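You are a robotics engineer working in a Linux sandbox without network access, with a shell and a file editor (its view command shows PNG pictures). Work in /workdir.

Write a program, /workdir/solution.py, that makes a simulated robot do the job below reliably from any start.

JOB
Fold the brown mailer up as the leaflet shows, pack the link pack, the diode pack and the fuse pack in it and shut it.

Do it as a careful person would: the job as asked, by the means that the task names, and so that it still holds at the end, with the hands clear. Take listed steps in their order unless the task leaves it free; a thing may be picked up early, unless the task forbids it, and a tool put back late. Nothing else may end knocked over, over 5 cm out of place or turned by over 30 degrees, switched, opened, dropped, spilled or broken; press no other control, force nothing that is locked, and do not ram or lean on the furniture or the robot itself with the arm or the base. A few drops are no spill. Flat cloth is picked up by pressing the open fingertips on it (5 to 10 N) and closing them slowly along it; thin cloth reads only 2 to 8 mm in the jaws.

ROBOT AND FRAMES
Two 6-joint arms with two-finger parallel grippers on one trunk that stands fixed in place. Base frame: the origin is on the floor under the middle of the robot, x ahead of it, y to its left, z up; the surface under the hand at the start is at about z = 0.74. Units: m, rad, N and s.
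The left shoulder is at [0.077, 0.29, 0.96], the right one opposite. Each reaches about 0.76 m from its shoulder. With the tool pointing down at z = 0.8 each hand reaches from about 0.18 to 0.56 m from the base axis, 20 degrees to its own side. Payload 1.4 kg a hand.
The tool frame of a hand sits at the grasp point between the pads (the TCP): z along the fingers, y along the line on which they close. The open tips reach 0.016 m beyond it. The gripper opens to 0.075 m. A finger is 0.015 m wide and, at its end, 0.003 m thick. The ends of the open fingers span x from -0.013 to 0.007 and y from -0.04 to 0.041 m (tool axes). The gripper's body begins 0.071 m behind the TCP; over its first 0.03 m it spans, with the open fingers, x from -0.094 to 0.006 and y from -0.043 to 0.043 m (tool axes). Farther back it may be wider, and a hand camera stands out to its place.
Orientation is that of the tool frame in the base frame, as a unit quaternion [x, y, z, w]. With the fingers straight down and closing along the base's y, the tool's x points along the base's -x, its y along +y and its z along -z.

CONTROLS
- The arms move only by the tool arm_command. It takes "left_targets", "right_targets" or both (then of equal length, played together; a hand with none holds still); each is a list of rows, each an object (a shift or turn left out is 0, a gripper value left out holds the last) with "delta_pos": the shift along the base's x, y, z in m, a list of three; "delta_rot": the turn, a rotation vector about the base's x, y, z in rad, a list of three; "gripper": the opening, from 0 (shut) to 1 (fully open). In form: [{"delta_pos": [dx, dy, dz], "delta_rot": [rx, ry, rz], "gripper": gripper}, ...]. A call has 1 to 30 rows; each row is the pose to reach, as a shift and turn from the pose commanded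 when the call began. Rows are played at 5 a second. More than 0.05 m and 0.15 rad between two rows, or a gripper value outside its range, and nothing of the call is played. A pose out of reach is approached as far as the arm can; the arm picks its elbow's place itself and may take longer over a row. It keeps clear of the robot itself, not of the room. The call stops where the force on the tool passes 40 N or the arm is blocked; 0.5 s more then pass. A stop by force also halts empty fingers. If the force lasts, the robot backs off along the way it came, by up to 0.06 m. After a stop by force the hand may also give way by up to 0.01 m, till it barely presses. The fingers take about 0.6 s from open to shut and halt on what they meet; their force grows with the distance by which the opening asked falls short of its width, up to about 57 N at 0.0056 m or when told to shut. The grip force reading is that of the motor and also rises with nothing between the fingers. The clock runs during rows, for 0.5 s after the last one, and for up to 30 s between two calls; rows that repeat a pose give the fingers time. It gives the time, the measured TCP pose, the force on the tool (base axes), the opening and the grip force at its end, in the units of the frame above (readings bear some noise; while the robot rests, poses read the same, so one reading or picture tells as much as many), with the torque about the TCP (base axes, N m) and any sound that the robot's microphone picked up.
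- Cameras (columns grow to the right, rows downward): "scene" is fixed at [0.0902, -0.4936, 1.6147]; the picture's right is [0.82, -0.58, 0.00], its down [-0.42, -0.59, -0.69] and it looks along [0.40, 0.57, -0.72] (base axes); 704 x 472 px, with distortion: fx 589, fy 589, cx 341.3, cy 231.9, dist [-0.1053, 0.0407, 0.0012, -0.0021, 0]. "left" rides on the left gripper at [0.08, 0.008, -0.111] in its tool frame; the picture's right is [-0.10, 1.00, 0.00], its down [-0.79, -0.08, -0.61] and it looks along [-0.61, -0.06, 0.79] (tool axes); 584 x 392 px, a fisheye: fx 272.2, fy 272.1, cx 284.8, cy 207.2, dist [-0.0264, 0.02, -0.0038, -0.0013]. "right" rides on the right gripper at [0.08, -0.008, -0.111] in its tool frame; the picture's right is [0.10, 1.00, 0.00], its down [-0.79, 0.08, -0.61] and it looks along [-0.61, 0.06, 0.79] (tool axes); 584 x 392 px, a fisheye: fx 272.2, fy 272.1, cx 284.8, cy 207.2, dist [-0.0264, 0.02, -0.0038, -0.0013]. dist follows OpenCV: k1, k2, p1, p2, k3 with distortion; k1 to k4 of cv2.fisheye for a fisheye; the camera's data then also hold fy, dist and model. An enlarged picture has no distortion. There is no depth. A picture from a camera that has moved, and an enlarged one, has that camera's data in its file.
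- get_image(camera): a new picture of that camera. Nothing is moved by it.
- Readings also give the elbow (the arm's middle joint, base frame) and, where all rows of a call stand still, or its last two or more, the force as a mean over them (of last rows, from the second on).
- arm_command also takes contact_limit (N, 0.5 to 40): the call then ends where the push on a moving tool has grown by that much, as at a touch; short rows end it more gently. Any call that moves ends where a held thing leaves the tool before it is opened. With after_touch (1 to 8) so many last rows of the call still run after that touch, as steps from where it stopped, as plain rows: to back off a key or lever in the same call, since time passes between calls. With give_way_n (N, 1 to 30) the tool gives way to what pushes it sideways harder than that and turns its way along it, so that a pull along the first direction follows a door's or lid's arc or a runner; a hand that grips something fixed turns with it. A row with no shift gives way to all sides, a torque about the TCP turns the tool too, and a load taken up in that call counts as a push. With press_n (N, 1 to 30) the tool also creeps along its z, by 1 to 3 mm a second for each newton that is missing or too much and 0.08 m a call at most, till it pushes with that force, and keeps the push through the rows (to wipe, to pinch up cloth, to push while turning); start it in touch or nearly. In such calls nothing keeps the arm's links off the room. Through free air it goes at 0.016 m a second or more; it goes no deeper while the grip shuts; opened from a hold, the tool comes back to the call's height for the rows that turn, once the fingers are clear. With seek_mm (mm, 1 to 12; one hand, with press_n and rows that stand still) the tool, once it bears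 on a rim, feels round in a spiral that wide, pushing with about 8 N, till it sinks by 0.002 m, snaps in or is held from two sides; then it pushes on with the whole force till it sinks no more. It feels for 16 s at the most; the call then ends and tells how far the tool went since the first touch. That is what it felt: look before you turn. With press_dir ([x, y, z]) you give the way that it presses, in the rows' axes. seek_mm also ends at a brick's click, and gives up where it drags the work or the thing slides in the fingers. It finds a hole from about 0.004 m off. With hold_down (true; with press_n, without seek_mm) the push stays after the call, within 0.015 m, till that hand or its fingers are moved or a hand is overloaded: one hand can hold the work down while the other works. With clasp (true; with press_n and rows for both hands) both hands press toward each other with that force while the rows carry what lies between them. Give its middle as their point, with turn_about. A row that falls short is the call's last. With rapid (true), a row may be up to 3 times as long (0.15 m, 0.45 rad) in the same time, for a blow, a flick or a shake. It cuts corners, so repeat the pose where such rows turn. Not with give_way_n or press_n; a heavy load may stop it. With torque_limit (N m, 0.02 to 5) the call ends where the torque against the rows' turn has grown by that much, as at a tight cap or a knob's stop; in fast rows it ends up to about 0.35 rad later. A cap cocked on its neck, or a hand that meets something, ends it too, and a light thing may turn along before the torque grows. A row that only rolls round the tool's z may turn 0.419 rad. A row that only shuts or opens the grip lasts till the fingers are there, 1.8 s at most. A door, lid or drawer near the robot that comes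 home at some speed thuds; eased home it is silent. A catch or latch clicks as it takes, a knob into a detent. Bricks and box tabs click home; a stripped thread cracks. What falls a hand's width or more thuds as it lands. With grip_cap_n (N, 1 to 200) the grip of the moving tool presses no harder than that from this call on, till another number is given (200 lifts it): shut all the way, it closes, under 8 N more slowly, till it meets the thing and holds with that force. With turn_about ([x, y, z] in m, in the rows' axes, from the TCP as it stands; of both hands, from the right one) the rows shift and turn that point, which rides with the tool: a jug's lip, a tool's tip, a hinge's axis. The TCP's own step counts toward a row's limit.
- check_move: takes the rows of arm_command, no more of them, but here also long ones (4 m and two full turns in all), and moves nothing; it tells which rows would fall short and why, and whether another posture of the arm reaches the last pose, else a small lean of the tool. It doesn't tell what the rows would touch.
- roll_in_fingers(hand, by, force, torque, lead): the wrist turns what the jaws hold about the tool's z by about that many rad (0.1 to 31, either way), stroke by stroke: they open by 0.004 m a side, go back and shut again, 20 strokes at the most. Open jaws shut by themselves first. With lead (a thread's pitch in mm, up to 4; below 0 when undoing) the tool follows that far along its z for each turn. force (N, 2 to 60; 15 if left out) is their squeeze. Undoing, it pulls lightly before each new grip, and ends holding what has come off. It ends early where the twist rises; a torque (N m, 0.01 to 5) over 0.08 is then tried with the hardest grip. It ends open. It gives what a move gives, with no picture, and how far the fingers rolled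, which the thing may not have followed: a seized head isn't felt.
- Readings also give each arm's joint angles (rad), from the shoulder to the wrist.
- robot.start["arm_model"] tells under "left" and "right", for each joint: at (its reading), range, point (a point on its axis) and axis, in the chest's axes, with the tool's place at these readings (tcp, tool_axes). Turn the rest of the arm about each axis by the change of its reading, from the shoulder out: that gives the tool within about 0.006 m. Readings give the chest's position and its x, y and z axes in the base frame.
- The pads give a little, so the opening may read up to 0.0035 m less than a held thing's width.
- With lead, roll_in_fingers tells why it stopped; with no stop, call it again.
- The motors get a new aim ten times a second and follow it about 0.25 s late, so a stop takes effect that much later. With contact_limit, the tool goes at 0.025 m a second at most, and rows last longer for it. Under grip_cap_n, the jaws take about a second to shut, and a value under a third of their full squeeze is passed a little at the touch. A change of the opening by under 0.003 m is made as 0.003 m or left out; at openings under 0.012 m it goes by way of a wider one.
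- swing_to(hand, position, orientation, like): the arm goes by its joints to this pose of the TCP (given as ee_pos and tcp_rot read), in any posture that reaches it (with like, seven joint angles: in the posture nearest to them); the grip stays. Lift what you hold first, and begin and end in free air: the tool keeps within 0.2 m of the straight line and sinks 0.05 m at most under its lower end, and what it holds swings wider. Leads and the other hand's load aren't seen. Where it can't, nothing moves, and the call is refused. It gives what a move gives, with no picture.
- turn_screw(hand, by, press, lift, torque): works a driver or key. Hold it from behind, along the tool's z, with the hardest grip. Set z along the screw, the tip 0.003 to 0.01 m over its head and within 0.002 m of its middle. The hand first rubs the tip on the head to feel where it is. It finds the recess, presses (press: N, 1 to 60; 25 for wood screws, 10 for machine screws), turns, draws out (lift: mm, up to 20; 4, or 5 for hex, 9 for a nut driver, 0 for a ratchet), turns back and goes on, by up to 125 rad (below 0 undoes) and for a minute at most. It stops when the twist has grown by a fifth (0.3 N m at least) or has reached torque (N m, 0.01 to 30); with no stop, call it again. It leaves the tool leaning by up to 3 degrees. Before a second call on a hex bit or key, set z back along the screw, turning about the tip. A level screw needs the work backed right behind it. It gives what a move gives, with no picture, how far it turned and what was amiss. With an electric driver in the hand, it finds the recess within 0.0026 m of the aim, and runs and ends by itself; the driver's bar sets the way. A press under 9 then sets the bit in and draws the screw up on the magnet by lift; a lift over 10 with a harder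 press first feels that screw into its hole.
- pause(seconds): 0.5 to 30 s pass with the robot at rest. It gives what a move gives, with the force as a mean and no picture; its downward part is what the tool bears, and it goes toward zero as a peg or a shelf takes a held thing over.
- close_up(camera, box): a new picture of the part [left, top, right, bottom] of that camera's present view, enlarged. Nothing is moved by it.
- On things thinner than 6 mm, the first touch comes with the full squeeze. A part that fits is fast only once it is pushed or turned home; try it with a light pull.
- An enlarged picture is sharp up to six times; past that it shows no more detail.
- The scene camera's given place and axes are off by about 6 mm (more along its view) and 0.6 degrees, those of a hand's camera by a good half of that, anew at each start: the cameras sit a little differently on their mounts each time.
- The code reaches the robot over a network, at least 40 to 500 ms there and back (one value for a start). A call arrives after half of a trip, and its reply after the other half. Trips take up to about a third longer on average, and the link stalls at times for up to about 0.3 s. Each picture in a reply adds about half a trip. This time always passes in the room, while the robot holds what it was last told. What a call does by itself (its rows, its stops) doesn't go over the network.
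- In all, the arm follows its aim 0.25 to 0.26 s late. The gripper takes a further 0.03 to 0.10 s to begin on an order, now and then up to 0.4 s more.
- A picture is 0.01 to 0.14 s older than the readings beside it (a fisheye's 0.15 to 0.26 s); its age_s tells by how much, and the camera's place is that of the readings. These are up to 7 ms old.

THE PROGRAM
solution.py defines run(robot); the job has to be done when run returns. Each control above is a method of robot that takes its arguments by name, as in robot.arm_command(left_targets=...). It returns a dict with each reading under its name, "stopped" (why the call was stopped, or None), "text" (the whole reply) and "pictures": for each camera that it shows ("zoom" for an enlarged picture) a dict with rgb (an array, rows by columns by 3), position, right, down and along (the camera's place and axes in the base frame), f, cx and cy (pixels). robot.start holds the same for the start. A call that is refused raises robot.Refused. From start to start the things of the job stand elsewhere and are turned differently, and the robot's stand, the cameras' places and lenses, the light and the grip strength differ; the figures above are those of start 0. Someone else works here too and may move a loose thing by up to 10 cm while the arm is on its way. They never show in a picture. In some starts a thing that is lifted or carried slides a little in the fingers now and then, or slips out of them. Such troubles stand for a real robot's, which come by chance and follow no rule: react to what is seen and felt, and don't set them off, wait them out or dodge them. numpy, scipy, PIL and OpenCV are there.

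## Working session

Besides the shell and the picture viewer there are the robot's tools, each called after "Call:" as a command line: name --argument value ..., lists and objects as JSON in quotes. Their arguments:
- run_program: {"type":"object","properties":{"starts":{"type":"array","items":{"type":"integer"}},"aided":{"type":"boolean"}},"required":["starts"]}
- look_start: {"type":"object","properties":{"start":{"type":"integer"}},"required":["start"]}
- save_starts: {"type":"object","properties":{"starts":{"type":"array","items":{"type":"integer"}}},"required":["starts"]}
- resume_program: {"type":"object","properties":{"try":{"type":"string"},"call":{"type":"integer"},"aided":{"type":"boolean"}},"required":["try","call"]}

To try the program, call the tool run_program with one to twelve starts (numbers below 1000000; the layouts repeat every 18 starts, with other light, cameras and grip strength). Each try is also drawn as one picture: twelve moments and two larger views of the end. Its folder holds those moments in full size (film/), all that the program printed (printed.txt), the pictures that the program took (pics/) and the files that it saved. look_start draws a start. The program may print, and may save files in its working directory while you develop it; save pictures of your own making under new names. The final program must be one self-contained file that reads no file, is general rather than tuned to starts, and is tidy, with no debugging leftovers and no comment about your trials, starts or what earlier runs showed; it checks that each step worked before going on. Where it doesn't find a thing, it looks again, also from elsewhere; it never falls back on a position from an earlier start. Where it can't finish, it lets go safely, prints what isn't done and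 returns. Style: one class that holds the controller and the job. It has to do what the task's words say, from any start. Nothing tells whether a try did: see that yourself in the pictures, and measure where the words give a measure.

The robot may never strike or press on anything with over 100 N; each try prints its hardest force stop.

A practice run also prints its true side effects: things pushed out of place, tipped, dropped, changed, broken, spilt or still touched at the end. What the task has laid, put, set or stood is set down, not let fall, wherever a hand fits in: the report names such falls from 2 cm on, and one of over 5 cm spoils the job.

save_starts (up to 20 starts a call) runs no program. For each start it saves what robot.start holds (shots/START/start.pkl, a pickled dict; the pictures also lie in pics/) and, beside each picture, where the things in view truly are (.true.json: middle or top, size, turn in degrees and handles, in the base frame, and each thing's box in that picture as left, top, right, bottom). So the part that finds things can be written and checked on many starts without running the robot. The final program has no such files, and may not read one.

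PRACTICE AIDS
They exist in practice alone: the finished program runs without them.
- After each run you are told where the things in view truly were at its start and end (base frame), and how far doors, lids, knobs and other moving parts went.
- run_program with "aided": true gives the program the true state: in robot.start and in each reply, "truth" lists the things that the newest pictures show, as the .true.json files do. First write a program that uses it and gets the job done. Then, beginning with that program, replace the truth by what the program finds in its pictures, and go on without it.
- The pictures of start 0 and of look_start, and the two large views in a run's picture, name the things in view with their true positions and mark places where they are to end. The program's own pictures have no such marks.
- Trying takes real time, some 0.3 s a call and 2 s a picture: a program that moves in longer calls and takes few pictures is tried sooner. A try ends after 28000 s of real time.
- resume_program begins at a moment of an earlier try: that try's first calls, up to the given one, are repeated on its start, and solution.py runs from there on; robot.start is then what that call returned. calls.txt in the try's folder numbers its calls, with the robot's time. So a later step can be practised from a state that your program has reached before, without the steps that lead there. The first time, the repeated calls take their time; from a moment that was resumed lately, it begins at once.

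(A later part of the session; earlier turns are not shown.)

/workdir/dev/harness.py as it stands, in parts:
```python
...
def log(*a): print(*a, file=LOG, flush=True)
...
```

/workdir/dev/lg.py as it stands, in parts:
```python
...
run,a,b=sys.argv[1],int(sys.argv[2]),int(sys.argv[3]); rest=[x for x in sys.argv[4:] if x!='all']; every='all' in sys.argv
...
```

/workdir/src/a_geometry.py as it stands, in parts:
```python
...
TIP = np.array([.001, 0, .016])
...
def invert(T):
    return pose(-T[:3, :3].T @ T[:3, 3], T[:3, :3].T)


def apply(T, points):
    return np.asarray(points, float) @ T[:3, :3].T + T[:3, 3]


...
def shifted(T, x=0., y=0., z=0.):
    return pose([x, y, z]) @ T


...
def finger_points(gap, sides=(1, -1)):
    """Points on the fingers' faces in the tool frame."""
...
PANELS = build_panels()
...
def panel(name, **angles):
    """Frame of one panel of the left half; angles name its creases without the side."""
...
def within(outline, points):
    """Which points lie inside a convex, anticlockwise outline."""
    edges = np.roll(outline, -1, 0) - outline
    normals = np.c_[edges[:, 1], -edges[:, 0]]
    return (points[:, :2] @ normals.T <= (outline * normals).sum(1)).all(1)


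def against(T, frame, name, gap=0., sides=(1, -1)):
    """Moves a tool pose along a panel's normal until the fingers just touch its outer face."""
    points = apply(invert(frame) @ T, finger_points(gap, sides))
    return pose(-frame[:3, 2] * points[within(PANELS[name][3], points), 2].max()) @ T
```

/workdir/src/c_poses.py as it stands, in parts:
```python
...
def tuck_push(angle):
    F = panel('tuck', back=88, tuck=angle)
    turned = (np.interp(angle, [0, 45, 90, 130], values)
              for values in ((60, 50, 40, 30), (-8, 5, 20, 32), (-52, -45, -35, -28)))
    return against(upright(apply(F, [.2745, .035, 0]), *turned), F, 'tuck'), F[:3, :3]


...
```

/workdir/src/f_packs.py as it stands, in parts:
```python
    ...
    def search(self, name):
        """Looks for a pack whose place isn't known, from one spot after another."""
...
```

```bash
cd /workdir && ls runs/077_start41 runs/077_start41/film | grep -v pkl | head -40; sed -n 355,360p runs/077_start41/calls.txt | cut -c1-400; cat dev/dry3.py | head -70
```

```text
runs/077_start41:
calls.txt
film
film.png
log.txt
pics
printed.txt
solution.py

runs/077_start41/film:
00_0s.png
01_42s.png
02_70s.png
03_108s.png
04_153s.png
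05_201s.png
06_281s.png
07_349s.png
08_483s.png
09_662s.png
10_740s.png
11_854s.png
355 690.4 s arm_command
356 692.6 s arm_command
357 694.2 s arm_command
358 695.6 s arm_command
359 702.3 s arm_command
360 703.7 s arm_command
"""dry3.py LAYOUT [x y [trayx]] : dry run of src/*.py with stubbed vision"""
import glob,pickle
exec(open('/workdir/dev/dry2.py').read().split("\nif __name__")[0])
ns={}; exec(''.join(open(f).read() for f in sorted(glob.glob('/workdir/src/*.py'))),ns); N=type('N',(),{k:staticmethod(v) if callable(v) and not isinstance(v,type) else v for k,v in ns.items() if not k.startswith('__')})
import os; ELSEWHERE=os.environ.get('ELSE')
class Dry(N.Job):
    def __init__(s,f,place=None): s.f=f; s.aims=[]; s.opening={h:1 for h in HANDS}; s.fixed=place; s.rec=[]; s.fakegap=None; N.Job.__init__(s,f)
    def servo_pose(s,h,q,w): s.aims.append((h,q)); s.rec.append((s.f.step,h,q,w)); return N.Job.servo_pose(s,h,q,w)
    def play(s,rows,options):
        A=[]; it=iter(s.aims)
        for row in rows:
            for h,(T,g) in row.items():
                if g is not None: s.opening[h]=min(1,g/.075)
                a=next(it,None)
                if a: A.append((*a,s.opening[h]))
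        s.aims=[]; fr=s.frame; s.frame=s.mailer(); quick=len(A)>0 and getattr(s,'intravel',False)
        s.f.look(s,A[::2]+A[1::2][-1:] if len(rows[0])==1 else A,{c:s.bend(c) for c in N.CREASES} if quick else None); s.frame=fr
        N.Job.play(s,rows,options); s.reading['text']='click'
    def travel(s,*a,**k): s.intravel=True; N.Job.travel(s,*a,**k); s.intravel=False
    def gap(s,h): return s.fakegap or (.064 if s.f.step.startswith('lift') else .009 if s.f.step.endswith('side') and h!=s.holder else .002)
    def is_held(s): return True
    def rest(s,*hands,at=N.LOOKOUTS[0]): s.frame=s.site; s.travel({h:(at,0,N.SLACK) for h in hands},hold=2); s.frame=s.mailer()
    def view(s,h): return None
    def locate(s,views,expected):
        for c,a in expected.items(): s.state[N.BENDS][N.CREASES.index(c)]=a[0] if isinstance(a,tuple) else a
        s.frame=s.mailer(); s.nloc=getattr(s,'nloc',0)+1
        return not(ELSEWHERE and s.nloc%3 and sys._getframe(1).f_code.co_name=='look')
    def recover(s,e): raise
    def survey(s):
        T={t['name']:t for t in s.f.truth}; m=T['brown mailer']; s.state[N.PLACE]=[*m['centre'][:2],m['yaw']+90]
        for x,y,z,*t in N.SURVEY: N.Job.travel(s,{h:(N.upright([x,y,z],*t),0) for h in HANDS})
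        s.true={n:[*T[n]['centre'][:2],T[n]['yaw'],N.PACKS[n][0]] for n in N.PACKS}; s.packs=dict(s.true); ns['find_pack']=lambda v,st,n,*a:s.true[n]
        G=N.GRID; y0=m['centre'][1]; s.obstacles=((G[...,0]<.2)|(G[...,1]>y0+.39)|((G[...,0]>max(.63,m['centre'][0]+.305))&(abs(G[...,1]-y0)<.2))|((G[...,1]<y0-.345)&(G[...,0]>.27)&(G[...,0]<.56)&(G[...,1]>y0-.36))|((G[...,1]<y0-.42)&(G[...,0]>.62))).astype(np.float32)
        s.walls=N.grown(cv2.erode(s.obstacles*(G[...,0]>.25),np.ones((11,11))),.06)
        if s.fixed:
            s.state[N.PLACE]=[*s.fixed[:2],0]; s.frame=s.site=s.mailer(); s.walls*=0
            for n,p in zip(N.PACKS,((.45,-.25),(.4,-.27),(.45,.33))): s.packs[n]=s.true[n]=[*p,0,N.PACKS[n][0]]
    def clear_site(s):
        if not s.fixed: N.Job.clear_site(s); print('  site',s.site[:2,3].round(3))
    def slide(s,name,hand,press,shift):
        print('  slide',name,np.round(s.true[name][:3],2),np.round(shift,3),hand,'lean',round(np.degrees(np.arccos(-press[2,2])))); N.Job.slide(s,name,hand,press,shift)
        s.packs[name]=s.true[name]=[s.true[name][0]+shift[0],s.true[name][1]+shift[1],*s.true[name][2:]]
    def carry(s,hand,name,T):
        s.fakegap=s.packs[name][3][1]; N.Job.carry(s,hand,name,T); s.fakegap=None; s.packs[name]=s.true[name]=[*ap(s.mailer(),[.007,N.SLOTS[name],0])[:2],0,N.PACKS[name][0]]
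    def withdraw(s,h): raise
    def wait(s,t):
        if t==1: raise
        N.Job.wait(s,t)
def dry(n,place=None,quiet=False,only=None):
    f=Fake2(n,quiet); j=Dry(f,place)
    if place and len(place)>2: ns['TRAY_X']=place[2]
    for name,goal,step,*a in j.steps():
        f.step=name
        if only and not only(name,j): continue
        try: step(*a)
        except (RuntimeError,TypeError) as e: f.say('ERROR '+str(e),0)
    return f,j
if __name__=='__main__':
    f,j=dry(int(sys.argv[1]),[float(a) for a in sys.argv[2:]]); print('t',round(f.t),'calls',f.calls); pickle.dump(j.rec,open('/tmp/rec.pkl','wb'))
```

```bash
cd /workdir && cat > /tmp/t1.py <<'E'
import glob
exec(''.join(open(f).read() for f in sorted(glob.glob('/workdir/src/*.py'))))
for plan in (0,20,40,55,75,105,126):
    T,ax=tuck_push(plan)
    out=[]
    for lag in (0,15,30,45):
        F=panel('tuck',back=88,tuck=plan-lag)
        T2=against(shifted(T,*(apply(F,[.2745,.035,0])-apply(T,TIP))),F,'tuck')
        P=apply(invert(F)@T2,finger_points(0)); m=within(PANELS['tuck'][3],P); i=np.argmax(np.where(m,P[:,2],-1))
        out.append(f"lag{lag}: contact r={1000*(P[i,0]-.2305):.0f} y={1000*P[i,1]:.0f} tipgap={-1000*apply(invert(F)@T2,TIP)[2]:.1f}")
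    print(plan,np.round(1000*apply(T,TIP)),'zdir',np.round(T[:3,2],2),'xdir',np.round(T[:3,0],2),' | '.join(out))
E
python3 /tmp/t1.py; grep -h -A6 "fold_tuck R(9.,3" runs/077_start{37,39,43,45,52}/log.txt | grep sweep | sed -E 's/\[(link|diod|fuse)[^]]*\]//g; s/ (front|back|l[a-z]+|r[a-z]+)=-?[0-9]+//g' | cut -c1-150
```

```text
0 [ 72.  35. 219.] zdir [-0.12 -0.79 -0.61] xdir [-0.44 -0.5   0.74] lag0: contact r=58 y=48 tipgap=6.1 | lag15: contact r=58 y=52 tipgap=10.1 | lag30: contact r=58 y=61 tipgap=17.4 | lag45: contact r=55 y=76 tipgap=29.0
20 [ 55.  35. 219.] zdir [-0.03 -0.75 -0.66] xdir [-0.55 -0.53  0.64] lag0: contact r=48 y=33 tipgap=4.7 | lag15: contact r=58 y=48 tipgap=6.8 | lag30: contact r=58 y=51 tipgap=11.0 | lag45: contact r=58 y=58 tipgap=17.6
40 [ 40.  35. 213.] zdir [ 0.06 -0.72 -0.7 ] xdir [-0.64 -0.56  0.52] lag0: contact r=49 y=33 tipgap=3.8 | lag15: contact r=48 y=33 tipgap=5.0 | lag30: contact r=58 y=47 tipgap=7.4 | lag45: contact r=58 y=50 tipgap=11.7
55 [ 30.  35. 206.] zdir [ 0.13 -0.68 -0.72] xdir [-0.7  -0.58  0.41] lag0: contact r=50 y=33 tipgap=3.1 | lag15: contact r=49 y=33 tipgap=4.5 | lag30: contact r=47 y=33 tipgap=5.5 | lag45: contact r=58 y=46 tipgap=8.8
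75 [ 22.  35. 192.] zdir [ 0.24 -0.61 -0.75] xdir [-0.76 -0.6   0.25] lag0: contact r=40 y=40 tipgap=2.4 | lag15: contact r=49 y=33 tipgap=3.7 | lag30: contact r=48 y=33 tipgap=4.9 | lag45: contact r=47 y=33 tipgap=5.8
105 [ 19.  35. 170.] zdir [ 0.39 -0.52 -0.76] xdir [-0.8  -0.59 -0.01] lag0: contact r=41 y=40 tipgap=2.6 | lag15: contact r=50 y=33 tipgap=2.2 | lag30: contact r=49 y=33 tipgap=3.7 | lag45: contact r=48 y=33 tipgap=5.0
126 [ 24.  35. 154.] zdir [ 0.49 -0.46 -0.74] xdir [-0.81 -0.56 -0.19] lag0: contact r=41 y=40 tipgap=2.8 | lag15: contact r=41 y=40 tipgap=2.0 | lag30: contact r=50 y=34 tipgap=2.6 | lag45: contact r=49 y=34 tipgap=4.1
  330 t643 sweep R(49,37,218)e(10,2,5)g0.0f[10,-2,3] L(59,77,120)e(-2,5,-13)g2.2f[-5,1,12]  box(-1,-1)-2 tuck=19
  331 t644 sweep R(20,36,194)e(2,2,9)g0.0f[6,0,4] L(59,77,120)e(-2,5,-13)g2.2f[-5,1,11] box(-1,-1)-2 tuck=70
  332 t645 sweep R(21,32,171)e(0,-1,10)g0.0f[3,0,5] L(61,77,121)e(0,5,-12)g2.2f[-3,0,12] box(-0,-1)-2 tilt1 tuck=102
  333 t651 sweep R(35,33,155)e(7,-2,10)g0.0f[-3,2,9] L(67,77,120)e(6,5,-13)g2.2f[2,0,11]    box(3,-3)0 tilt7 tuck=125
  334 t657 sweep R(31,34,158)e(12,-3,13)g0.0f[4,-3,2] L(66,77,120)e(5,5,-13)g2.2f[1,-1,11] box(3,-3)0 tilt6 tuck=120
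  300 t602 sweep R(49,38,217)e(9,3,4)g0.0f[11,-2,2] L(59,77,123)e(-2,5,-10)g2.2f[-9,1,12]  box(-2,-2)-1 tuck=18
  301 t603 sweep R(19,37,192)e(2,4,7)g0.0f[6,0,4] L(59,78,123)e(-2,6,-10)g2.2f[-5,1,11] box(-2,-2)-1 tuck=71
  302 t604 sweep R(20,38,165)e(-1,7,2)g0.0f[3,-1,5] L(60,77,122)e(-1,5,-11)g2.2f[-3,1,12] box(-2,-3)-1 tilt2 tuck=112
  303 t610 sweep R(33,37,148)e(7,8,-3)g0.0f[-1,1,6] L(60,76,122)e(-1,4,-11)g2.2f[-3,0,12] box(-1,-3)-0 tilt2 tuck=144
  304 t616 sweep R(26,37,154)e(8,10,-3)g0.0f[3,-2,1] L(60,76,122)e(-1,4,-11)g2.2f[-3,0,12]  box(-1,-3)-0 tilt1 tuck=129
  327 t718 sweep R(49,36,219)e(9,1,6)g0.0f[11,0,1] L(59,77,123)e(-2,5,-10)g2.4f[-6,0,13]   box(-1,-2)-2 tuck=18
  328 t720 sweep R(18,36,193)e(-0,1,9)g0.0f[6,0,5] L(60,76,123)e(-1,4,-10)g2.4f[-3,2,11] box(-2,-2)-2 tuck=71
  329 t721 sweep R(19,36,168)e(-4,2,6)g0.0f[4,-1,4] L(62,76,123)e(0,4,-10)g2.2f[-3,0,12] box(-1,-3)-2 tilt2 tuck=106
  330 t727 sweep R(32,38,153)e(3,5,3)g0.0f[1,-1,4] L(63,76,123)e(2,4,-10)g2.2f[-2,-1,11]    box(3,-4)0 tilt2 tuck=130
  331 t733 sweep R(33,37,152)e(10,6,1)g0.0f[4,-1,3] L(64,76,123)e(2,4,-10)g2.2f[-1,0,12] box(3,-4)0 tilt2 tuck=131
  357 t699 sweep R(48,36,217)e(8,1,3)g0.0f[11,-1,2] L(59,78,120)e(-2,6,-13)g2.3f[-5,1,12]   box(-2,-2)-2 tuck=18
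  358 t701 sweep R(21,35,197)e(4,1,11)g0.0f[6,1,5] L(60,78,120)e(-2,6,-13)g2.3f[-4,1,11] box(-2,-2)-3 tuck=64
  359 t702 sweep R(20,34,168)e(-1,0,9)g0.0f[4,0,5] L(61,78,120)e(-0,6,-13)g2.3f[-3,0,11] box(-2,-2)-2 tilt1 tuck=108
  360 t708 sweep R(33,34,145)e(5,-1,-1)g0.0f[-1,1,6] L(62,78,120)e(1,6,-13)g2.3f[0,0,13]   box(0,-3)-1 tilt1 tuck=146
  361 t714 sweep R(23,38,150)e(2,3,-3)g0.0f[3,-3,0] L(62,78,120)e(1,6,-13)g2.3f[0,0,11] box(1,-3)-1 tilt1 tuck=130
```

```bash
cd /workdir && for s in 44 49; do echo "### $s"; python3 dev/lg.py 077_start$s 13 13 0 26; done; echo "### 42";  python3 dev/lg.py 077_start42 12 12 0 22
```

```text
### 44
== 13 roll in the right side call 223 t 427
224 grip_from_side L(57,140,183)e(-0,2,-4)g55f[-7,-2,0]
225 grip_from_side L(55,84,104)e(-2,1,-2)g55f[2,1,2]
226 grip L(54,84,102)e(-3,1,-5)g2.3f[0,1,4] box(-2,-3)1
227 take_hold L(52,84,99)e(-7,1,-8)g2.3f[-2,-1,18] R(56,84,105)e(2,-1,4)g2.2f[6,0,0] box(-3,-2)0 lw=-1
228 release R(53,162,182)e(-3,2,-3)g35f[1,1,-4] lid=-3 rw=6
LOC v44 [ 0.386  0.043 -0.605] 0.1s 0.98 off(-1,0)-0.9 lo=90/93 rw=6/3
231 steady L(54,87,100)e(-5,4,-7)g2.2f[8,3,13] box(-1,0)-1
232 grip_front R(-64,64,97)e(-7,2,-7)g34f[-4,4,0]
233 grip_front R(-64,64,37)e(-7,2,-7)g34f[0,0,3]
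234 grip R(-62,62,38)e(-5,0,-6)g2.4f[1,1,4] box(-2,0)-1 lw=1
235 shift_tray R(-47,66,38)e(-7,5,-6)g2.4f[-9,3,3] L(66,87,102)e(-9,2,-5)g2.2f[-4,-2,4] box(9,0)0 front=91
236 steady L(51,85,100)e(-9,2,-7)g2.2f[7,0,14] box(-5,-2)-1
237 release R(-65,66,115)e(-4,-0,-2)g35f[1,1,-3] rfe=83
LOC v45 [0.395 0.044 0.173] 0.1s 0.97 off(0,-0)-0.7 lo=90/93 rw=6/3
241 steady L(54,87,100)e(-5,4,-7)g2.2f[7,3,13] box(0,-0)-1
242 steady L(55,87,100)e(-4,4,-7)g2.2f[7,2,13]
243 push_flap R(5,238,51)e(3,-1,-3)g0.0f[-5,-1,1]
244 push_flap R(2,242,2)e(-1,-2,-2)g0.0f[1,-1,3]
245 push_flap R(10,160,87)e(-5,17,-12)g19f[5,6,-1] rfe=86 ro=38 rt=13 ri=52
246 steady L(54,88,100)e(-5,5,-7)g2.2f[6,3,14]
247 push_flap R(25,112,75)e(4,9,-6)g75f[-5,7,4] box(-1,7)0 rt=10 ri=77
248 steady L(55,94,100)e(-4,11,-7)g2.2f[6,5,14] ro=40 ri=71
249 push_flap R(26,89,64)e(5,3,-5)g48f[0,1,5] ro=23 ri=127
250 push_flap R(24,83,55)e(3,-3,-3)g42f[-3,3,4] ri=137
251 lock_side R(23,80,41)e(2,-11,0)g27f[-2,4,2] box(-1,6)0 ro=14 rt=3 ri=116
### 49
== 13 roll in the right side call 239 t 490
240 grip_from_side L(56,139,183)e(-0,1,-4)g55f[-7,-2,-1]
241 grip_from_side L(54,83,105)e(-2,0,-2)g55f[0,2,3]
242 grip L(54,84,102)e(-2,1,-5)g2.3f[-1,0,4] box(-2,-4)1 rw=3
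243 take_hold L(54,87,96)e(-5,4,-11)g2.3f[-3,-1,18] R(56,86,106)e(1,-2,5)g2.3f[7,-1,0] box(-2,-4)0 lw=-2
244 release R(56,161,183)e(-0,0,-2)g35f[4,1,-1] box(-3,-4)0 lid=-3 rw=6
LOC v50 [0.381 0.052 0.812] 0.1s 0.99 off(0,0)-0.3 lid=-3/2 rw=6/-0
247 steady L(56,88,98)e(-3,5,-9)g2.3f[6,3,12] box(0,0)-0
248 grip_front R(-63,67,95)e(-6,5,-9)g33f[-6,4,0]
249 grip_front R(-63,65,38)e(-6,3,-6)g33f[1,1,3]
250 grip R(-61,64,38)e(-3,2,-6)g2.3f[2,2,5] box(-1,1)-1 lw=1
251 shift_tray R(-42,63,38)e(-6,4,-6)g2.3f[-9,3,4] L(74,90,100)e(-8,5,-7)g2.3f[-6,-1,4] box(14,2)-0 front=90
252 steady L(55,89,98)e(-5,6,-9)g2.3f[4,0,12] box(-4,-0)1
253 release R(-60,67,116)e(-1,0,-2)g35f[-1,0,-3] rfe=80
LOC v51 [0.395 0.054 0.737] 0.1s 1.00 off(1,1)-0.2 lid=-3/2 rw=6/-1!
257 steady L(57,90,98)e(-2,7,-9)g2.3f[5,1,12] box(-0,1)-0
258 steady L(57,90,98)e(-2,7,-9)g2.3f[6,1,13]
259 push_flap R(6,239,50)e(4,-0,-3)g0.0f[-6,0,2]
260 push_flap R(1,243,1)e(-2,-2,-2)g0.0f[0,0,2]
261 push_flap R(11,158,90)e(-4,15,-9)g19f[3,6,1] box(1,1)-0 ro=40 rt=12 ri=48
262 steady L(57,90,98)e(-3,7,-9)g2.3f[6,2,13] rfe=84
263 push_flap R(19,98,78)e(-2,-5,-4)g75f[-5,4,4] box(0,8)-0 rfe=88 ro=76 ri=70 rw=4
264 steady L(57,97,98)e(-2,14,-9)g2.3f[4,4,12]
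265 push_flap R(22,83,65)e(1,-2,-3)g51f[0,0,4] ro=79 ri=90
266 push_flap R(23,83,57)e(2,-3,-1)g41f[-4,3,4] ro=83 rt=10 ri=103
267 lock_side R(25,83,50)e(4,-8,10)g32f[-9,9,10] ro=85 rt=4 ri=125
### 42
== 12 roll in the left side call 211 t 433
212 steady R(57,84,99)e(-6,1,-8)g2.1f[1,-1,18]
213 push_flap L(0,237,58)e(-2,1,-2)g0.0f[-5,-3,0] back=88
214 push_flap L(-3,239,9)e(-6,-2,-1)g0.0f[1,0,2]
215 push_flap L(12,140,103)e(-3,-3,4)g19f[4,4,-1] lo=50 lt=10 li=53
216 push_flap L(19,112,76)e(-2,9,-6)g75f[1,5,6] lo=54 lt=3 li=32
217 steady R(54,85,100)e(-7,2,-7)g2.1f[7,-2,12] back=91
218 push_flap L(23,129,56)e(2,44,-12)g54f[-3,12,10] box(2,-3)-0 lo=38 lt=11 li=55
219 push_flap L(25,135,48)e(4,50,-10)g42f[-3,13,11] box(2,-5)-1 lo=33 lt=14 li=62
220 lock_side L(26,141,36)e(5,50,-5)g36f[-7,14,7] box(2,-7)-1 lo=24 li=79
221 lock_side L(24,141,31)e(3,45,-0)g33f[-5,13,8] li=88
222 lock_side L(23,142,29)e(2,42,3)g33f[-3,11,6] li=93
RECOVER the inner wall did not come down inside the ears
223 steady R(55,91,101)e(-6,8,-6)g2.1f[5,1,15]
224 withdraw L(-2,135,121)e(3,-1,5)g45f[0,2,-5] lt=1 li=51
LOC v45 [ 0.381  0.079 -1.364] 0.2s 0.97 off(1,1)-0.1 lid=-2/3 lt=1/18! li=51/38! rw=1/-3
227 steady R(54,85,99)e(-8,2,-8)g2.1f[5,-3,13] box(1,1)-0
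228 steady R(61,83,99)e(-3,-0,-8)g2.1f[-1,0,18] back=85 lid=3
229 push_flap L(8,204,116)e(-2,0,-4)g0.0f[-4,-3,0]
230 push_flap L(4,204,65)e(-6,0,-5)g0.0f[0,0,2]
231 push_flap L(9,140,100)e(-5,-3,1)g19f[4,3,-1] lo=44 lt=4 li=70
232 push_flap L(18,109,77)e(-3,6,-5)g75f[-1,4,5] box(2,1)-0 lt=10 li=98
```

```bash
cd /workdir && for s in 42 49; do echo "### $s"; python3 dev/lg.py 077_start$s 3 3 | cut -c1-130; done; echo "### 46"; python3 dev/lg.py 077_start46 5 6 | cut -c1-150 | grep -v "bring\|pin " | head -60
```

```text
### 42
== 3 lift the left flap call 70 t 112
71 pinch_up L(-11,211,42)e(-3,1,-3)g74f[-5,2,1] box(1,-1)-0
72 pinch_up L(-14,210,10)e(-6,1,-3)g74f[1,1,3]
73 pinch_up L(-13,211,4)e(-5,2,-2)g74f[1,1,19]
74 pinch_up L(-13,211,1)e(-0,0,-1)g74f[1,-4,19]
75 pinch_up L(-13,211,0)e(-1,5,-1)g65f[3,3,20] box(-1,4)-0
76 pinch_up L(-12,212,7)e(0,6,1)g52f[0,2,5] box(2,1)1 li=8
77 pinch_up L(-14,188,10)e(-1,-3,-13)g25f[0,4,14] box(0,0)-0 lo=-2 lt=-5 li=6
78 pinch_up L(-10,206,66)e(3,-2,3)g75f[-1,-1,-4] box(0,-2)1 lt=-1 li=13
LOC v29 [0.343 0.092 0.866] 0.2s 0.97 off(1,-1)0.6 lfe=0/4 li=13/11
81 pinch_up L(-11,210,45)e(-3,1,-1)g75f[-4,2,1] box(1,-1)1
82 pinch_up L(-13,212,12)e(-5,2,-2)g75f[1,1,3]
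83 pinch_up L(-14,211,4)e(-6,1,-2)g74f[0,2,19]
84 pinch_up L(-15,211,-0)e(-1,0,-1)g74f[1,0,20]
85 pinch_up L(-14,210,0)e(-0,5,-1)g64f[3,4,18] box(0,3)1
86 pinch_up L(-13,211,5)e(1,6,-1)g60f[2,4,8] li=21
87 pinch_up L(-14,195,23)e(-0,2,-4)g58f[-1,5,19] box(2,3)1 li=62
88 pinch_up L(-9,206,66)e(5,-1,2)g75f[1,-1,-4] box(6,1)3 li=28
LOC v30 [0.348 0.094 2.858] 0.2s 0.97 off(1,-0)0.6 lfe=0/3 li=28/25
### 49
== 3 lift the left flap call 74 t 115
75 pinch_up L(-7,210,43)e(1,0,-3)g75f[-4,1,1] box(-1,1)-1
76 pinch_up L(-12,211,13)e(-4,2,-1)g75f[1,1,3]
77 pinch_up L(-13,211,3)e(-5,2,-3)g74f[-1,2,16]
78 pinch_up L(-14,212,-1)e(-0,2,-2)g74f[1,-2,16]
79 pinch_up L(-15,212,-2)e(-1,6,-3)g66f[0,3,19] box(-1,5)-1
80 pinch_up L(-13,210,4)e(0,4,-2)g66f[0,4,11] li=7
81 pinch_up L(-14,178,0)e(-1,-18,-28)g0.0f[-2,4,12] box(1,6)0
82 pinch_up L(-12,208,66)e(1,-0,2)g74f[0,0,-4]
LOC v33 [ 0.382  0.06  -2.29 ] 0.2s 0.99 off(1,0)-0.2 li=0/4
85 pinch_up L(-6,209,44)e(2,-1,-2)g75f[-5,2,1] box(1,0)-0
86 pinch_up L(-14,210,12)e(-6,1,-2)g75f[0,0,3]
87 pinch_up L(-14,211,3)e(-6,1,-3)g74f[0,2,17]
88 pinch_up L(-14,212,-1)e(-0,1,-3)g74f[0,-2,19]
89 pinch_up L(-14,210,-2)e(0,4,-3)g64f[0,2,20] box(0,3)-0
90 pinch_up L(-12,209,4)e(1,3,-2)g62f[0,4,11] box(1,3)-0
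91 pinch_up L(-13,196,21)e(0,2,-6)g58f[-1,5,18] li=49
92 pinch_up L(-12,207,65)e(2,-1,1)g75f[0,-1,-3] box(1,2)1 li=20
LOC v34 [ 0.381  0.063 -1.776] 0.3s 0.98 off(3,0)0.3 li=20/17
### 46
== 5 lift the front wall call 83 t 135
84 pinch_up R(-92,60,44)e(-2,0,-2)g74f[-6,5,1] box(1,1)0
85 pinch_up R(-94,62,12)e(-4,2,-1)g74f[0,0,3]
86 pinch_up R(-95,61,5)e(-5,1,-0)g74f[-1,0,18]
87 pinch_up R(-95,61,1)e(-1,-0,-0)g74f[2,-2,9]
88 pinch_up R(-97,63,-1)e(-7,2,-2)g72f[-11,1,21] box(0,0)-1
89 pinch_up R(-82,62,3)e(8,0,-3)g38f[-3,1,18] box(-2,0)-1
90 pinch_up R(-60,62,0)e(11,1,-17)g0.0f[-7,2,16] box(-4,0)-1
91 pinch_up R(-88,61,65)e(3,-0,1)g75f[0,0,-3]
LOC v31 [0.374 0.052 3.179] 0.2s 0.92 off(1,2)-0.1
94 pinch_up R(-91,60,45)e(-1,-0,-1)g75f[-4,4,1] box(1,2)-0
95 pinch_up R(-96,63,13)e(-6,3,-1)g75f[1,1,2]
96 pinch_up R(-95,64,5)e(-5,4,-1)g74f[-1,1,20]
97 pinch_up R(-96,63,1)e(-2,-0,-0)g75f[2,-3,8]
98 pinch_up R(-94,65,-0)e(-4,2,-2)g68f[-9,1,20] box(1,1)-0
99 pinch_up R(-84,64,3)e(6,0,-3)g44f[-3,0,18] box(-0,1)-0
100 pinch_up R(-59,64,1)e(15,1,-18)g0.0f[-6,1,15] box(-3,1)-0
101 pinch_up R(-90,63,64)e(2,-1,0)g75f[1,1,-2] box(-3,0)-0
LOC v32 [0.37  0.05  2.674] 3.5s 0.88 off(0,2)0.4
104 pinch_up R(-91,61,44)e(-1,1,-2)g75f[-4,4,1] box(0,2)0
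105 pinch_up R(-96,64,11)e(-5,4,-2)g75f[1,0,3]
106 pinch_up R(-96,62,5)e(-5,2,-0)g74f[-1,2,20]
107 pinch_up R(-96,63,1)e(-1,1,-0)g75f[1,-2,9]
108 pinch_up R(-92,65,-0)e(-2,2,-2)g64f[-7,2,21] box(-1,2)0
109 pinch_up R(-82,64,2)e(8,2,-4)g40f[-3,1,19] box(-2,2)0
110 pinch_up R(-58,64,0)e(14,2,-17)g0.0f[-5,3,16] box(-4,2)-1
111 pinch_up R(-91,61,64)e(1,-2,0)g74f[0,1,-3]
LOC v33 [0.365 0.051 2.32 ] 3.4s 0.84 off(1,2)-0.2
114 pinch_up R(-90,61,45)e(0,1,-1)g75f[-5,5,1] box(1,2)-0
115 pinch_up R(-94,61,12)e(-4,1,-2)g75f[0,0,3]
116 pinch_up R(-96,61,5)e(-6,1,-1)g74f[-2,2,18]
117 pinch_up R(-94,62,1)e(1,1,0)g75f[1,-3,7]
118 pinch_up R(-91,63,0)e(-1,2,-1)g61f[-5,0,19] box(-1,1)-0
119 pinch_up R(-90,63,4)e(0,2,-2)g61f[-5,1,19] front=7
120 pinch_up R(-77,62,22)e(3,1,-3)g60f[-7,2,20] box(-0,1)-0 front=46
121 pinch_up R(-91,60,64)e(2,-1,0)g74f[-1,1,-4] box(-3,1)-0 front=18
LOC v34 [0.362 0.049 2.08 ] 0.2s 0.91 off(0,2)-0.0 front=18/17
== 6 raise the front wall call 123 t 233
124 raise_front R(-95,63,75)e(-3,4,-3)g75f[0,0,3] L(38,47,61)e(-2,2,-2)g22f[-6,2,1] box(0,2)-0
126 raise_front R(-97,59,16)e(-4,1,-2)g75f[1,1,3]
127 raise_front R(-7,52,48)e(3,-3,2)g45f[-7,3,3] box(1,1)-0 front=118
128 raise_front R(5,52,39)e(3,-3,2)g45f[-7,2,6] front=135
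129 raise_front R(9,53,34)e(0,-2,7)g45f[-8,3,10] front=141 lfe=-12 rfe=-12
130 raise_front R(9,53,32)e(0,-2,5)g45f[-6,4,13] front=143 lfe=-18 rfe=-18
132 raise_front R(-57,72,105)e(2,-6,7)g45f[3,-4,-1] front=87 lfe=-12 rfe=-12
LOC v35 [0.363 0.05  2.517] 0.3s 0.99 off(-0,0)0.6 front=87/88 lfe=-12/-11 rfe=-12/-12
```

```bash
cd /workdir && cat > dev/pu.py <<'E'
import glob,re,sys
for f in sorted(glob.glob(f'/workdir/runs/{sys.argv[1]}*/log.txt')):
    L=open(f).read().split('\n'); step=None; cur=[]; out=[]
    for l in L:
        if l.startswith('== '): step=l.split()[1]
        m=re.match(r'\s+\d+ t\d+ pinch_up ([LR])\(([-\d,]+)\)e\(([-\d,]+)\)g([\d.]+)f\[([-\d,]+)\](.*)',l)
        if m:
            key={'3':'li','4':'ri','5':'front'}[step]; a=re.search(rf' {key}=(-?\d+)',m[6]); cur.append((float(m[4]),int(a[1]) if a else 0,m[2],m[5],'STOP' in l))
        elif cur and not 'TEXT' in l:
            if len(cur)==8: out.append(f"{key}[g{cur[3][0]:.0f},{cur[4][0]:.0f},{cur[5][0]:.0f},{cur[6][0]:.0f} a{cur[5][1]},{cur[6][1]},{cur[7][1]}]")
            else: out.append(f"{key}[stop{len(cur)} f{cur[-1][3]}]")
            cur=[]
    print(f.split('/')[-2][-2:],' '.join(out))
E
python3 dev/pu.py 077; python3 dev/pu.py 075; for s in 36 37 39 41 43 44 45 46 49 52 53; do python3 dev/lg.py 077_start$s 13 13 | grep -m1 "^[0-9]* release" | cut -c1-90;  done
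```

```text
36 li[g75,68,65,59 a6,50,21] ri[g75,68,68,61 a6,50,21] front[g75,64,63,61 a8,47,19]
37 li[g75,66,65,58 a7,50,22] ri[g75,64,61,58 a7,50,21] front[g74,66,65,61 a6,44,17]
39 li[g75,64,63,58 a7,50,21] ri[g75,64,64,62 a7,50,21] front[g75,65,61,61 a6,46,18]
41 li[g74,70,65,59 a6,51,21] ri[g70,59,59,58 a8,50,21] front[g75,64,64,61 a5,44,17]
42 li[g74,65,52,26 a8,6,13] li[g75,64,61,58 a21,62,28] ri[g75,66,66,61 a7,50,22] front[g75,65,64,60 a8,46,19]
43 li[g75,67,64,59 a6,50,22] ri[g75,64,64,59 a6,48,20] front[g74,65,65,61 a8,47,19]
44 li[g75,64,64,59 a7,50,21] ri[g75,64,62,59 a7,50,21] front[g75,63,62,61 a6,45,17]
45 li[g75,66,66,62 a6,51,22] ri[g75,65,65,58 a6,50,21] front[g74,61,61,61 a6,46,18]
46 li[g75,64,64,59 a7,50,21] ri[g75,67,66,62 a7,50,21] front[g74,72,38,0 a0,0,0] front[g75,68,45,0 a0,0,0] front[g75,64,41,0 a0,0,0] front[g75,62,62,61 a7,46,18]
49 li[g75,66,66,0 a7,0,0] li[g75,64,63,58 a7,49,20] ri[g75,63,62,62 a7,49,21] front[g75,62,60,60 a6,45,18]
52 li[g75,64,60,57 a8,50,21] ri[g75,64,64,58 a6,50,21] front[g74,65,61,61 a7,46,18]
53 li[g75,66,63,58 a7,50,21] ri[g75,64,61,59 a7,50,21] front[g74,64,64,61 a7,46,18]
t1 li[g75,68,67,61 a7,50,21] ri[stop2 f0,0,2] ri[stop6 f0,0,-4] front[stop2 f2,-1,2] front[stop6 f-1,1,-2]
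11 li[g75,64,64,58 a7,50,21] ri[g75,67,66,62 a6,50,21] front[g75,66,65,61 a8,47,18]
13 li[g75,68,60,26 a7,13,13] li[g74,65,63,58 a20,61,28] ri[g75,64,64,58 a6,50,21] front[g75,63,61,61 a6,45,17]
16 li[g75,65,62,58 a7,50,22] ri[g75,63,62,59 a7,50,22] front[g75,64,61,61 a6,45,18]
t6 li[stop2 f1,1,3] li[stop6 f0,-2,-3] ri[stop2 f0,-1,2] ri[stop6 f-2,0,-4] front[g75,65,65,61 a6,45,18]
t7 li[stop2 f1,1,2] li[stop6 f-1,0,-4] ri[stop2 f0,-2,2] ri[stop2 f4,-3,9] ri[stop4 f-1,0,-4] front[stop1 f-5,5,0] front[stop1 f0,0,3] front[stop4 f-5,2,19] front[stop2 f1,0,-3]
214 release R(53,163,180)e(-4,4,-7)g35f[1,1,-4] box(-1,-2)1 lid=-3 rw=5
221 release R(53,163,182)e(-3,5,-5)g35f[1,1,-4] box(-4,-2)0
211 release R(51,163,181)e(-4,4,-5)g35f[0,0,-3] box(-1,-2)1 lid=-3 rw=5
245 release R(55,161,182)e(-0,3,-3)g35f[0,1,-4] box(-3,-1)-0 lid=-3 rw=1
252 release R(54,159,187)e(-0,0,-1)g35f[3,1,-3] lid=-3 rw=-1
228 release R(53,162,182)e(-3,2,-3)g35f[1,1,-4] lid=-3 rw=6
220 release R(53,162,179)e(-2,3,-4)g35f[3,1,-3]
250 release R(56,161,183)e(-3,1,-3)g35f[1,0,-3] lid=-3 rw=4
244 release R(56,161,183)e(-0,0,-2)g35f[4,1,-1] box(-3,-4)0 lid=-3 rw=6
219 release R(49,161,184)e(-4,2,-1)g35f[-1,1,-3] box(-6,-3)-0 rw=6
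236 release R(53,167,185)e(-0,3,-1)g35f[-1,1,-4] box(-2,-5)1 rw=6
```

```bash
cd /workdir && sed -n '/^def fit(/,/^def find_blank/p' src/b_vision.py | head -120; grep -n "^def \|^[A-Z_]* = " src/b_vision.py | cut -c1-150; for s in 44 49; do python3 dev/lg.py 077_start$s 13 13 | grep "LOC\|RECOVER" | tail -n +3 | cut -c1-190; done;  python3 dev/lg.py 077_start42 12 12 | grep "LOC\|RECOVER" | cut -c1-190
```

```text
def fit(views, start, spread, reaches):
    """Fits the state to the pictures, with ever shorter edge searches; spread says how far off start may be.

    Returns the state, its uncertainty, and for each picture and panel how many edge points agree and are in sight.
    """
    count = len(views)
    start, weight = np.r_[start, np.zeros(6 * count)], np.r_[spread, np.full(6 * count, .0015)] ** -2.
    state = start.copy()
    for reach in reaches:
        terms = [edge_terms(view, state, state[UNKNOWNS + 6 * i:][:6], reach) for i, view in enumerate(views)]
        errors, found = (np.concatenate([term[i] for term in terms]) for i in (0, 3))
        slopes = np.vstack([np.c_[term[1], np.kron(np.eye(count)[i], term[2])] for i, term in enumerate(terms)])
        step = np.zeros(len(state))
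        for _ in range(4):
            trust = found / (1 + ((errors - slopes @ step) / (reach / 4)) ** 2) / max(1.5, reach / 2) ** 2
            normal = slopes.T @ (trust[:, None] * slopes) + np.diag(weight)
            step = np.linalg.solve(normal, slopes.T @ (trust * errors) - weight * (state - start))
        state += step
    agree = np.array([np.bincount(owners, hit & seen & (np.abs(out) < 2), len(PANELS))
                      for out, _, _, hit, seen, owners in terms])
    in_sight = np.array([np.bincount(owners, seen, len(PANELS)) for *_, seen, owners in terms])
    return state[:UNKNOWNS], np.sqrt(np.diag(np.linalg.inv(normal)))[:UNKNOWNS], agree, in_sight


def refit(views, before, expected):
    """The state after a step that was to bend some creases to the expected angles, and the share of edges that agree.

    The fit starts from several outcomes of the step and, while the edges disagree, from ever more distant places.
    """
    spread = np.r_[.015, .015, 4, [8 if crease in ('back', 'lid') else 3 for crease in CREASES],
                   np.full(UNKNOWNS - BENDS.stop, 1e-5)]
    changed = [BENDS.start + CREASES.index(crease) for crease in expected]
    spread[changed], random, best = 10, np.random.default_rng(0), (-np.inf,)
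    for attempt in range(60):
        start = (before if attempt < 4 or attempt % 2 else best[2]).copy()
        share = (1, .7, .35, 0)[attempt] if attempt < 4 else random.choice([1, 1, .5, 0], len(changed))
        start[changed] = before[changed] + share * (list(expected.values()) - before[changed])
        if attempt >= 4:
            start[PLACE] += random.normal(size=3) * [.001, .001, .2] * (attempt if attempt % 2 else 12)
            start[BENDS] += random.normal(size=len(CREASES)) * 1.5 * spread[BENDS] * (attempt % 4 == 0)
        state, _, agree, in_sight = fit(views, start, spread, REACHES)
        score = 1.3 * agree.sum() - in_sight.sum() - 6 * (attempt > 0)
        best = max(best, (score, agree.sum() / max(in_sight.sum(), 60), state), key=lambda result: result[0])
        if best[1] > .9 and (attempt >= 3 or not expected):
            break
    return best[2], best[1]


CELL = .004
GRID = np.stack(np.meshgrid(np.arange(.05, .85, CELL), np.arange(-.55, .65, CELL), indexing='ij'), -1)
BLANK = [outline for *_, outline in PANELS.values()]


def rectangle(x0, x1, y0, y1):
    return np.array([[x0, y0], [x1, y0], [x1, y1], [x0, y1]])


def footprint(size, margin=0.):
    x, y = np.array(size[:2]) / 2 + margin
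    return rectangle(-x, x, -y, y)


def placed(outlines, x, y, yaw):
    return [outline @ turn(Z, yaw)[:2, :2].T + [x, y] for outline in outlines]


def drawn(outlines, grid=GRID):
    """The cells of a grid that convex outlines cover."""
    image = np.zeros(grid.shape[:2], np.uint8)
    for outline in outlines:
        cells = (outline - grid[0, 0]) / (grid[1, 1] - grid[0, 0])
        cv2.fillConvexPoly(image, np.round(cells[:, ::-1] * 16).astype(np.int32), 1, shift=4)
    return image.astype(np.float32)


def square_grid(half, cell):
    steps = np.arange(-round(half / cell), round(half / cell) + 1) * cell
    return np.stack(np.meshgrid(steps, steps, indexing='ij'), -1)


def stamp(outlines, cell=CELL):
    return drawn(outlines, square_grid(np.abs(np.vstack(outlines)).max() + cell, cell))


def grown(mask, distance, cell=CELL):
    size = 2 * round(distance / cell) + 1
    return cv2.dilate(mask.astype(np.float32), cv2.getStructuringElement(cv2.MORPH_ELLIPSE, (size, size)))


def covered(image, shape):
    """For each cell, the sum of the image under a shape laid there."""
    return cv2.filter2D(image.astype(np.float32), -1, shape, borderType=cv2.BORDER_CONSTANT)


def peak(image):
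    return np.unravel_index(image.argmax(), image.shape)


def on_grid(image, points):
    """The values of an image over the table at these points."""
    cells = (np.asarray(points)[..., :2] - GRID[0, 0]) / CELL
    return map_coordinates(image, [cells[..., 0], cells[..., 1]], order=0, mode='nearest')


def from_above(view, state, image, grid=GRID, height=0., outside=0.):
    """A picture's values on a level grid over the table."""
    points = np.dstack([grid, np.full(grid.shape[:2], TABLE + height)])
    return sample(image, project(view['lens'], camera_of(view, state)[0], points), outside)


def find_blank(views, state):
1:def read_camera(picture):
7:def project(lens, camera, points):
17:def sample(image, pixels, outside=0.):
21:def outline_points(outline, spacing=.005):
33:def plain_edges(outline):
42:EDGES = {name: plain_edges(outline) for name, (*_, outline) in PANELS.items()}
45:def first_hit(frames, eye, points):
56:def silhouette(frames, eye):
73:def find_edges(view, camera, points, across, reach):
91:def carried_by(crease):
99:CARRIED = {crease: carried_by(crease) for crease in CREASES}
104:ARM = {LEFT: slice(BENDS.stop, BENDS.stop + 18), RIGHT: slice(BENDS.stop + 18, BENDS.stop + 36)}
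105:UNKNOWNS = BENDS.stop + 36
106:ARM_SPREAD = np.r_[.012, .012, .012, .04, .04, .04, [.004] * 3, [.005] * 3, .012, .004, .002, .006, .01, .001]
109:def stand_of(hand, errors):
115:def camera_of(view, state, play=0.):
123:def edge_terms(view, state, play, reach):
145:REACHES = (40, 32, 24, 16, 10, 6, 4, 3, 3)
148:def fit(views, start, spread, reaches):
172:def refit(views, before, expected):
196:CELL = .004
197:GRID = np.stack(np.meshgrid(np.arange(.05, .85, CELL), np.arange(-.55, .65, CELL), indexing='ij'), -1)
198:BLANK = [outline for *_, outline in PANELS.values()]
201:def rectangle(x0, x1, y0, y1):
205:def footprint(size, margin=0.):
210:def placed(outlines, x, y, yaw):
214:def drawn(outlines, grid=GRID):
223:def square_grid(half, cell):
228:def stamp(outlines, cell=CELL):
232:def grown(mask, distance, cell=CELL):
237:def covered(image, shape):
242:def peak(image):
246:def on_grid(image, points):
252:def from_above(view, state, image, grid=GRID, height=0., outside=0.):
258:def find_blank(views, state):
267:def shadow(eye, pack, height=0.):
275:def find_obstacles(views, state, packs):
290:PACKS = {'link pack': ((.085, .040, .017), [(0, -1, -.09), (-.3, 0, .11)]),
295:def pack_colour(view, name):
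301:def pack_image(view, state, name, grid, height):
312:def ringed(shape, cell):
319:def match_pack(views, state, name, near, size):
332:def find_pack(views, state, name, allowed=1):
357:def prepare(picture, greys):
RECOVER the inner wall did not come down inside the ears
LOC v46 [0.392 0.049 0.78 ] 0.2s 0.94 off(1,1)-0.3 lid=-2/-6 lo=90/93 rt=1/37! ri=76/46!
LOC v47 [ 0.379  0.067 -2.119] 0.3s 0.98 off(0,1)-0.4 lo=90/93 lw=6/3 rt=-0/35! ri=70/41!
RECOVER the inner wall did not come down inside the ears
LOC v48 [ 0.376  0.067 -1.798] 0.3s 0.98 off(2,1)-0.7 lo=90/94 ri=75/44!
LOC v49 [0.397 0.048 1.456] 0.1s 0.90 off(1,2)0.0 lid=-3/-8 lfe=90/86 lo=90/94 rt=1/38! ri=75/44!
LOC v50 [0.385 0.063 0.172] 0.3s 0.98 off(0,1)-0.7 lfe=90/86 lo=90/93 rt=-0/38! ri=72/41!
RECOVER the inner wall did not come down inside the ears
LOC v51 [0.381 0.064 0.097] 0.3s 0.98 off(3,0)-0.6 lfe=90/86 lo=90/93 ri=74/39!
LOC v52 [ 0.374  0.072 -2.392] 0.3s 0.97 off(0,-1)-0.1 lfe=90/85 lo=90/94 ri=64/34!
RECOVER the inner wall did not come down inside the ears
LOC v53 [ 0.37   0.072 -2.402] 0.3s 0.95 off(3,1)-1.1 lfe=90/85 lo=90/94 ri=81/51!
RECOVER the inner wall did not come down inside the ears
LOC v52 [0.397 0.062 2.379] 0.2s 0.99 off(1,-1)-0.9 lid=-2/5! lw=0/-3 rt=1/11! ri=75/67!
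RECOVER the inner wall did not come down inside the ears
LOC v53 [0.394 0.062 2.529] 0.3s 0.98 off(1,0)-1.0 lid=-1/5 lt=87/90 lw=0/-4 rt=1/23! ri=75/56!
RECOVER the inner wall did not come down inside the ears
LOC v54 [0.391 0.06  2.499] 0.2s 0.98 off(1,0)-1.0 lid=-1/5! lt=87/91 lw=0/-4 rt=1/25! ri=74/54!
RECOVER the inner wall did not come down inside the ears
LOC v55 [0.388 0.056 2.278] 0.3s 0.98 off(1,1)-0.8 lid=-1/5 lt=87/91 lw=0/-4 rt=1/28! ri=75/52!
RECOVER the inner wall did not come down inside the ears
LOC v45 [ 0.381  0.079 -1.364] 0.2s 0.97 off(1,1)-0.1 lid=-2/3 lt=1/18! li=51/38! rw=1/-3
RECOVER the inner wall did not come down inside the ears
LOC v46 [ 0.38   0.078 -2.042] 0.3s 0.95 off(3,-0)0.5 lt=1/25! li=76/56! rw=1/-2
LOC v47 [ 0.322  0.067 -3.44 ] 0.3s 0.96 off(1,-1)-0.1 lid=30/27 tuck=0/6 lt=1/30! li=76/49! rfe=86/79!
RECOVER the hold on the mailer was lost
LOC v48 [ 0.213  0.051 -0.272] 7.7s 0.80 off(-1,0)-0.2 lt=1/42! li=76/75 rbe=86/98! ro=0/-10! rt=-1/-8! ri=21/46!
LOC v50 [0.214 0.035 0.86 ] 3.5s 0.71 off(-2,23)-3.4 BAD front=84/100! back=46/35! lid=17/5! tuck=0/6 lbe=87/56! lo=20/13! rfe=86/70! ro=0/-12! rw=8/11
LOC v51 [0.214 0.035 0.86 ] 2.7s 0.00 ERR True off(-3,23)-4.4 BAD back=79/80 lid=33/32 rfe=86/71! rbe=86/98! ro=2/-10! rt=-1/-8! ri=21/46! rw=5/9
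LOC v51 [0.214 0.035 0.86 ] 5.9s 0.58 ERR True off(-3,23)-4.4 BAD back=79/80 lid=33/32 rfe=86/71! rbe=86/98! ro=2/-10! rt=-1/-8! ri=21/46! rw=5/9
LOC v52 [0.214 0.035 0.86 ] 6.5s 0.04 ERR True off(-3,23)-4.4 BAD back=79/80 lid=33/32 rfe=86/71! rbe=86/98! ro=2/-10! rt=-1/-8! ri=21/46! rw=5/9
RECOVER the mailer was not recognised
LOC v54 [ 0.211  0.058 -3.569] 2.8s 0.66 off(0,0)0.1 back=79/63! lid=33/27! li=76/48! rfe=86/72! rbe=86/104! ro=2/-8! rt=-1/-9! ri=21/40!
```

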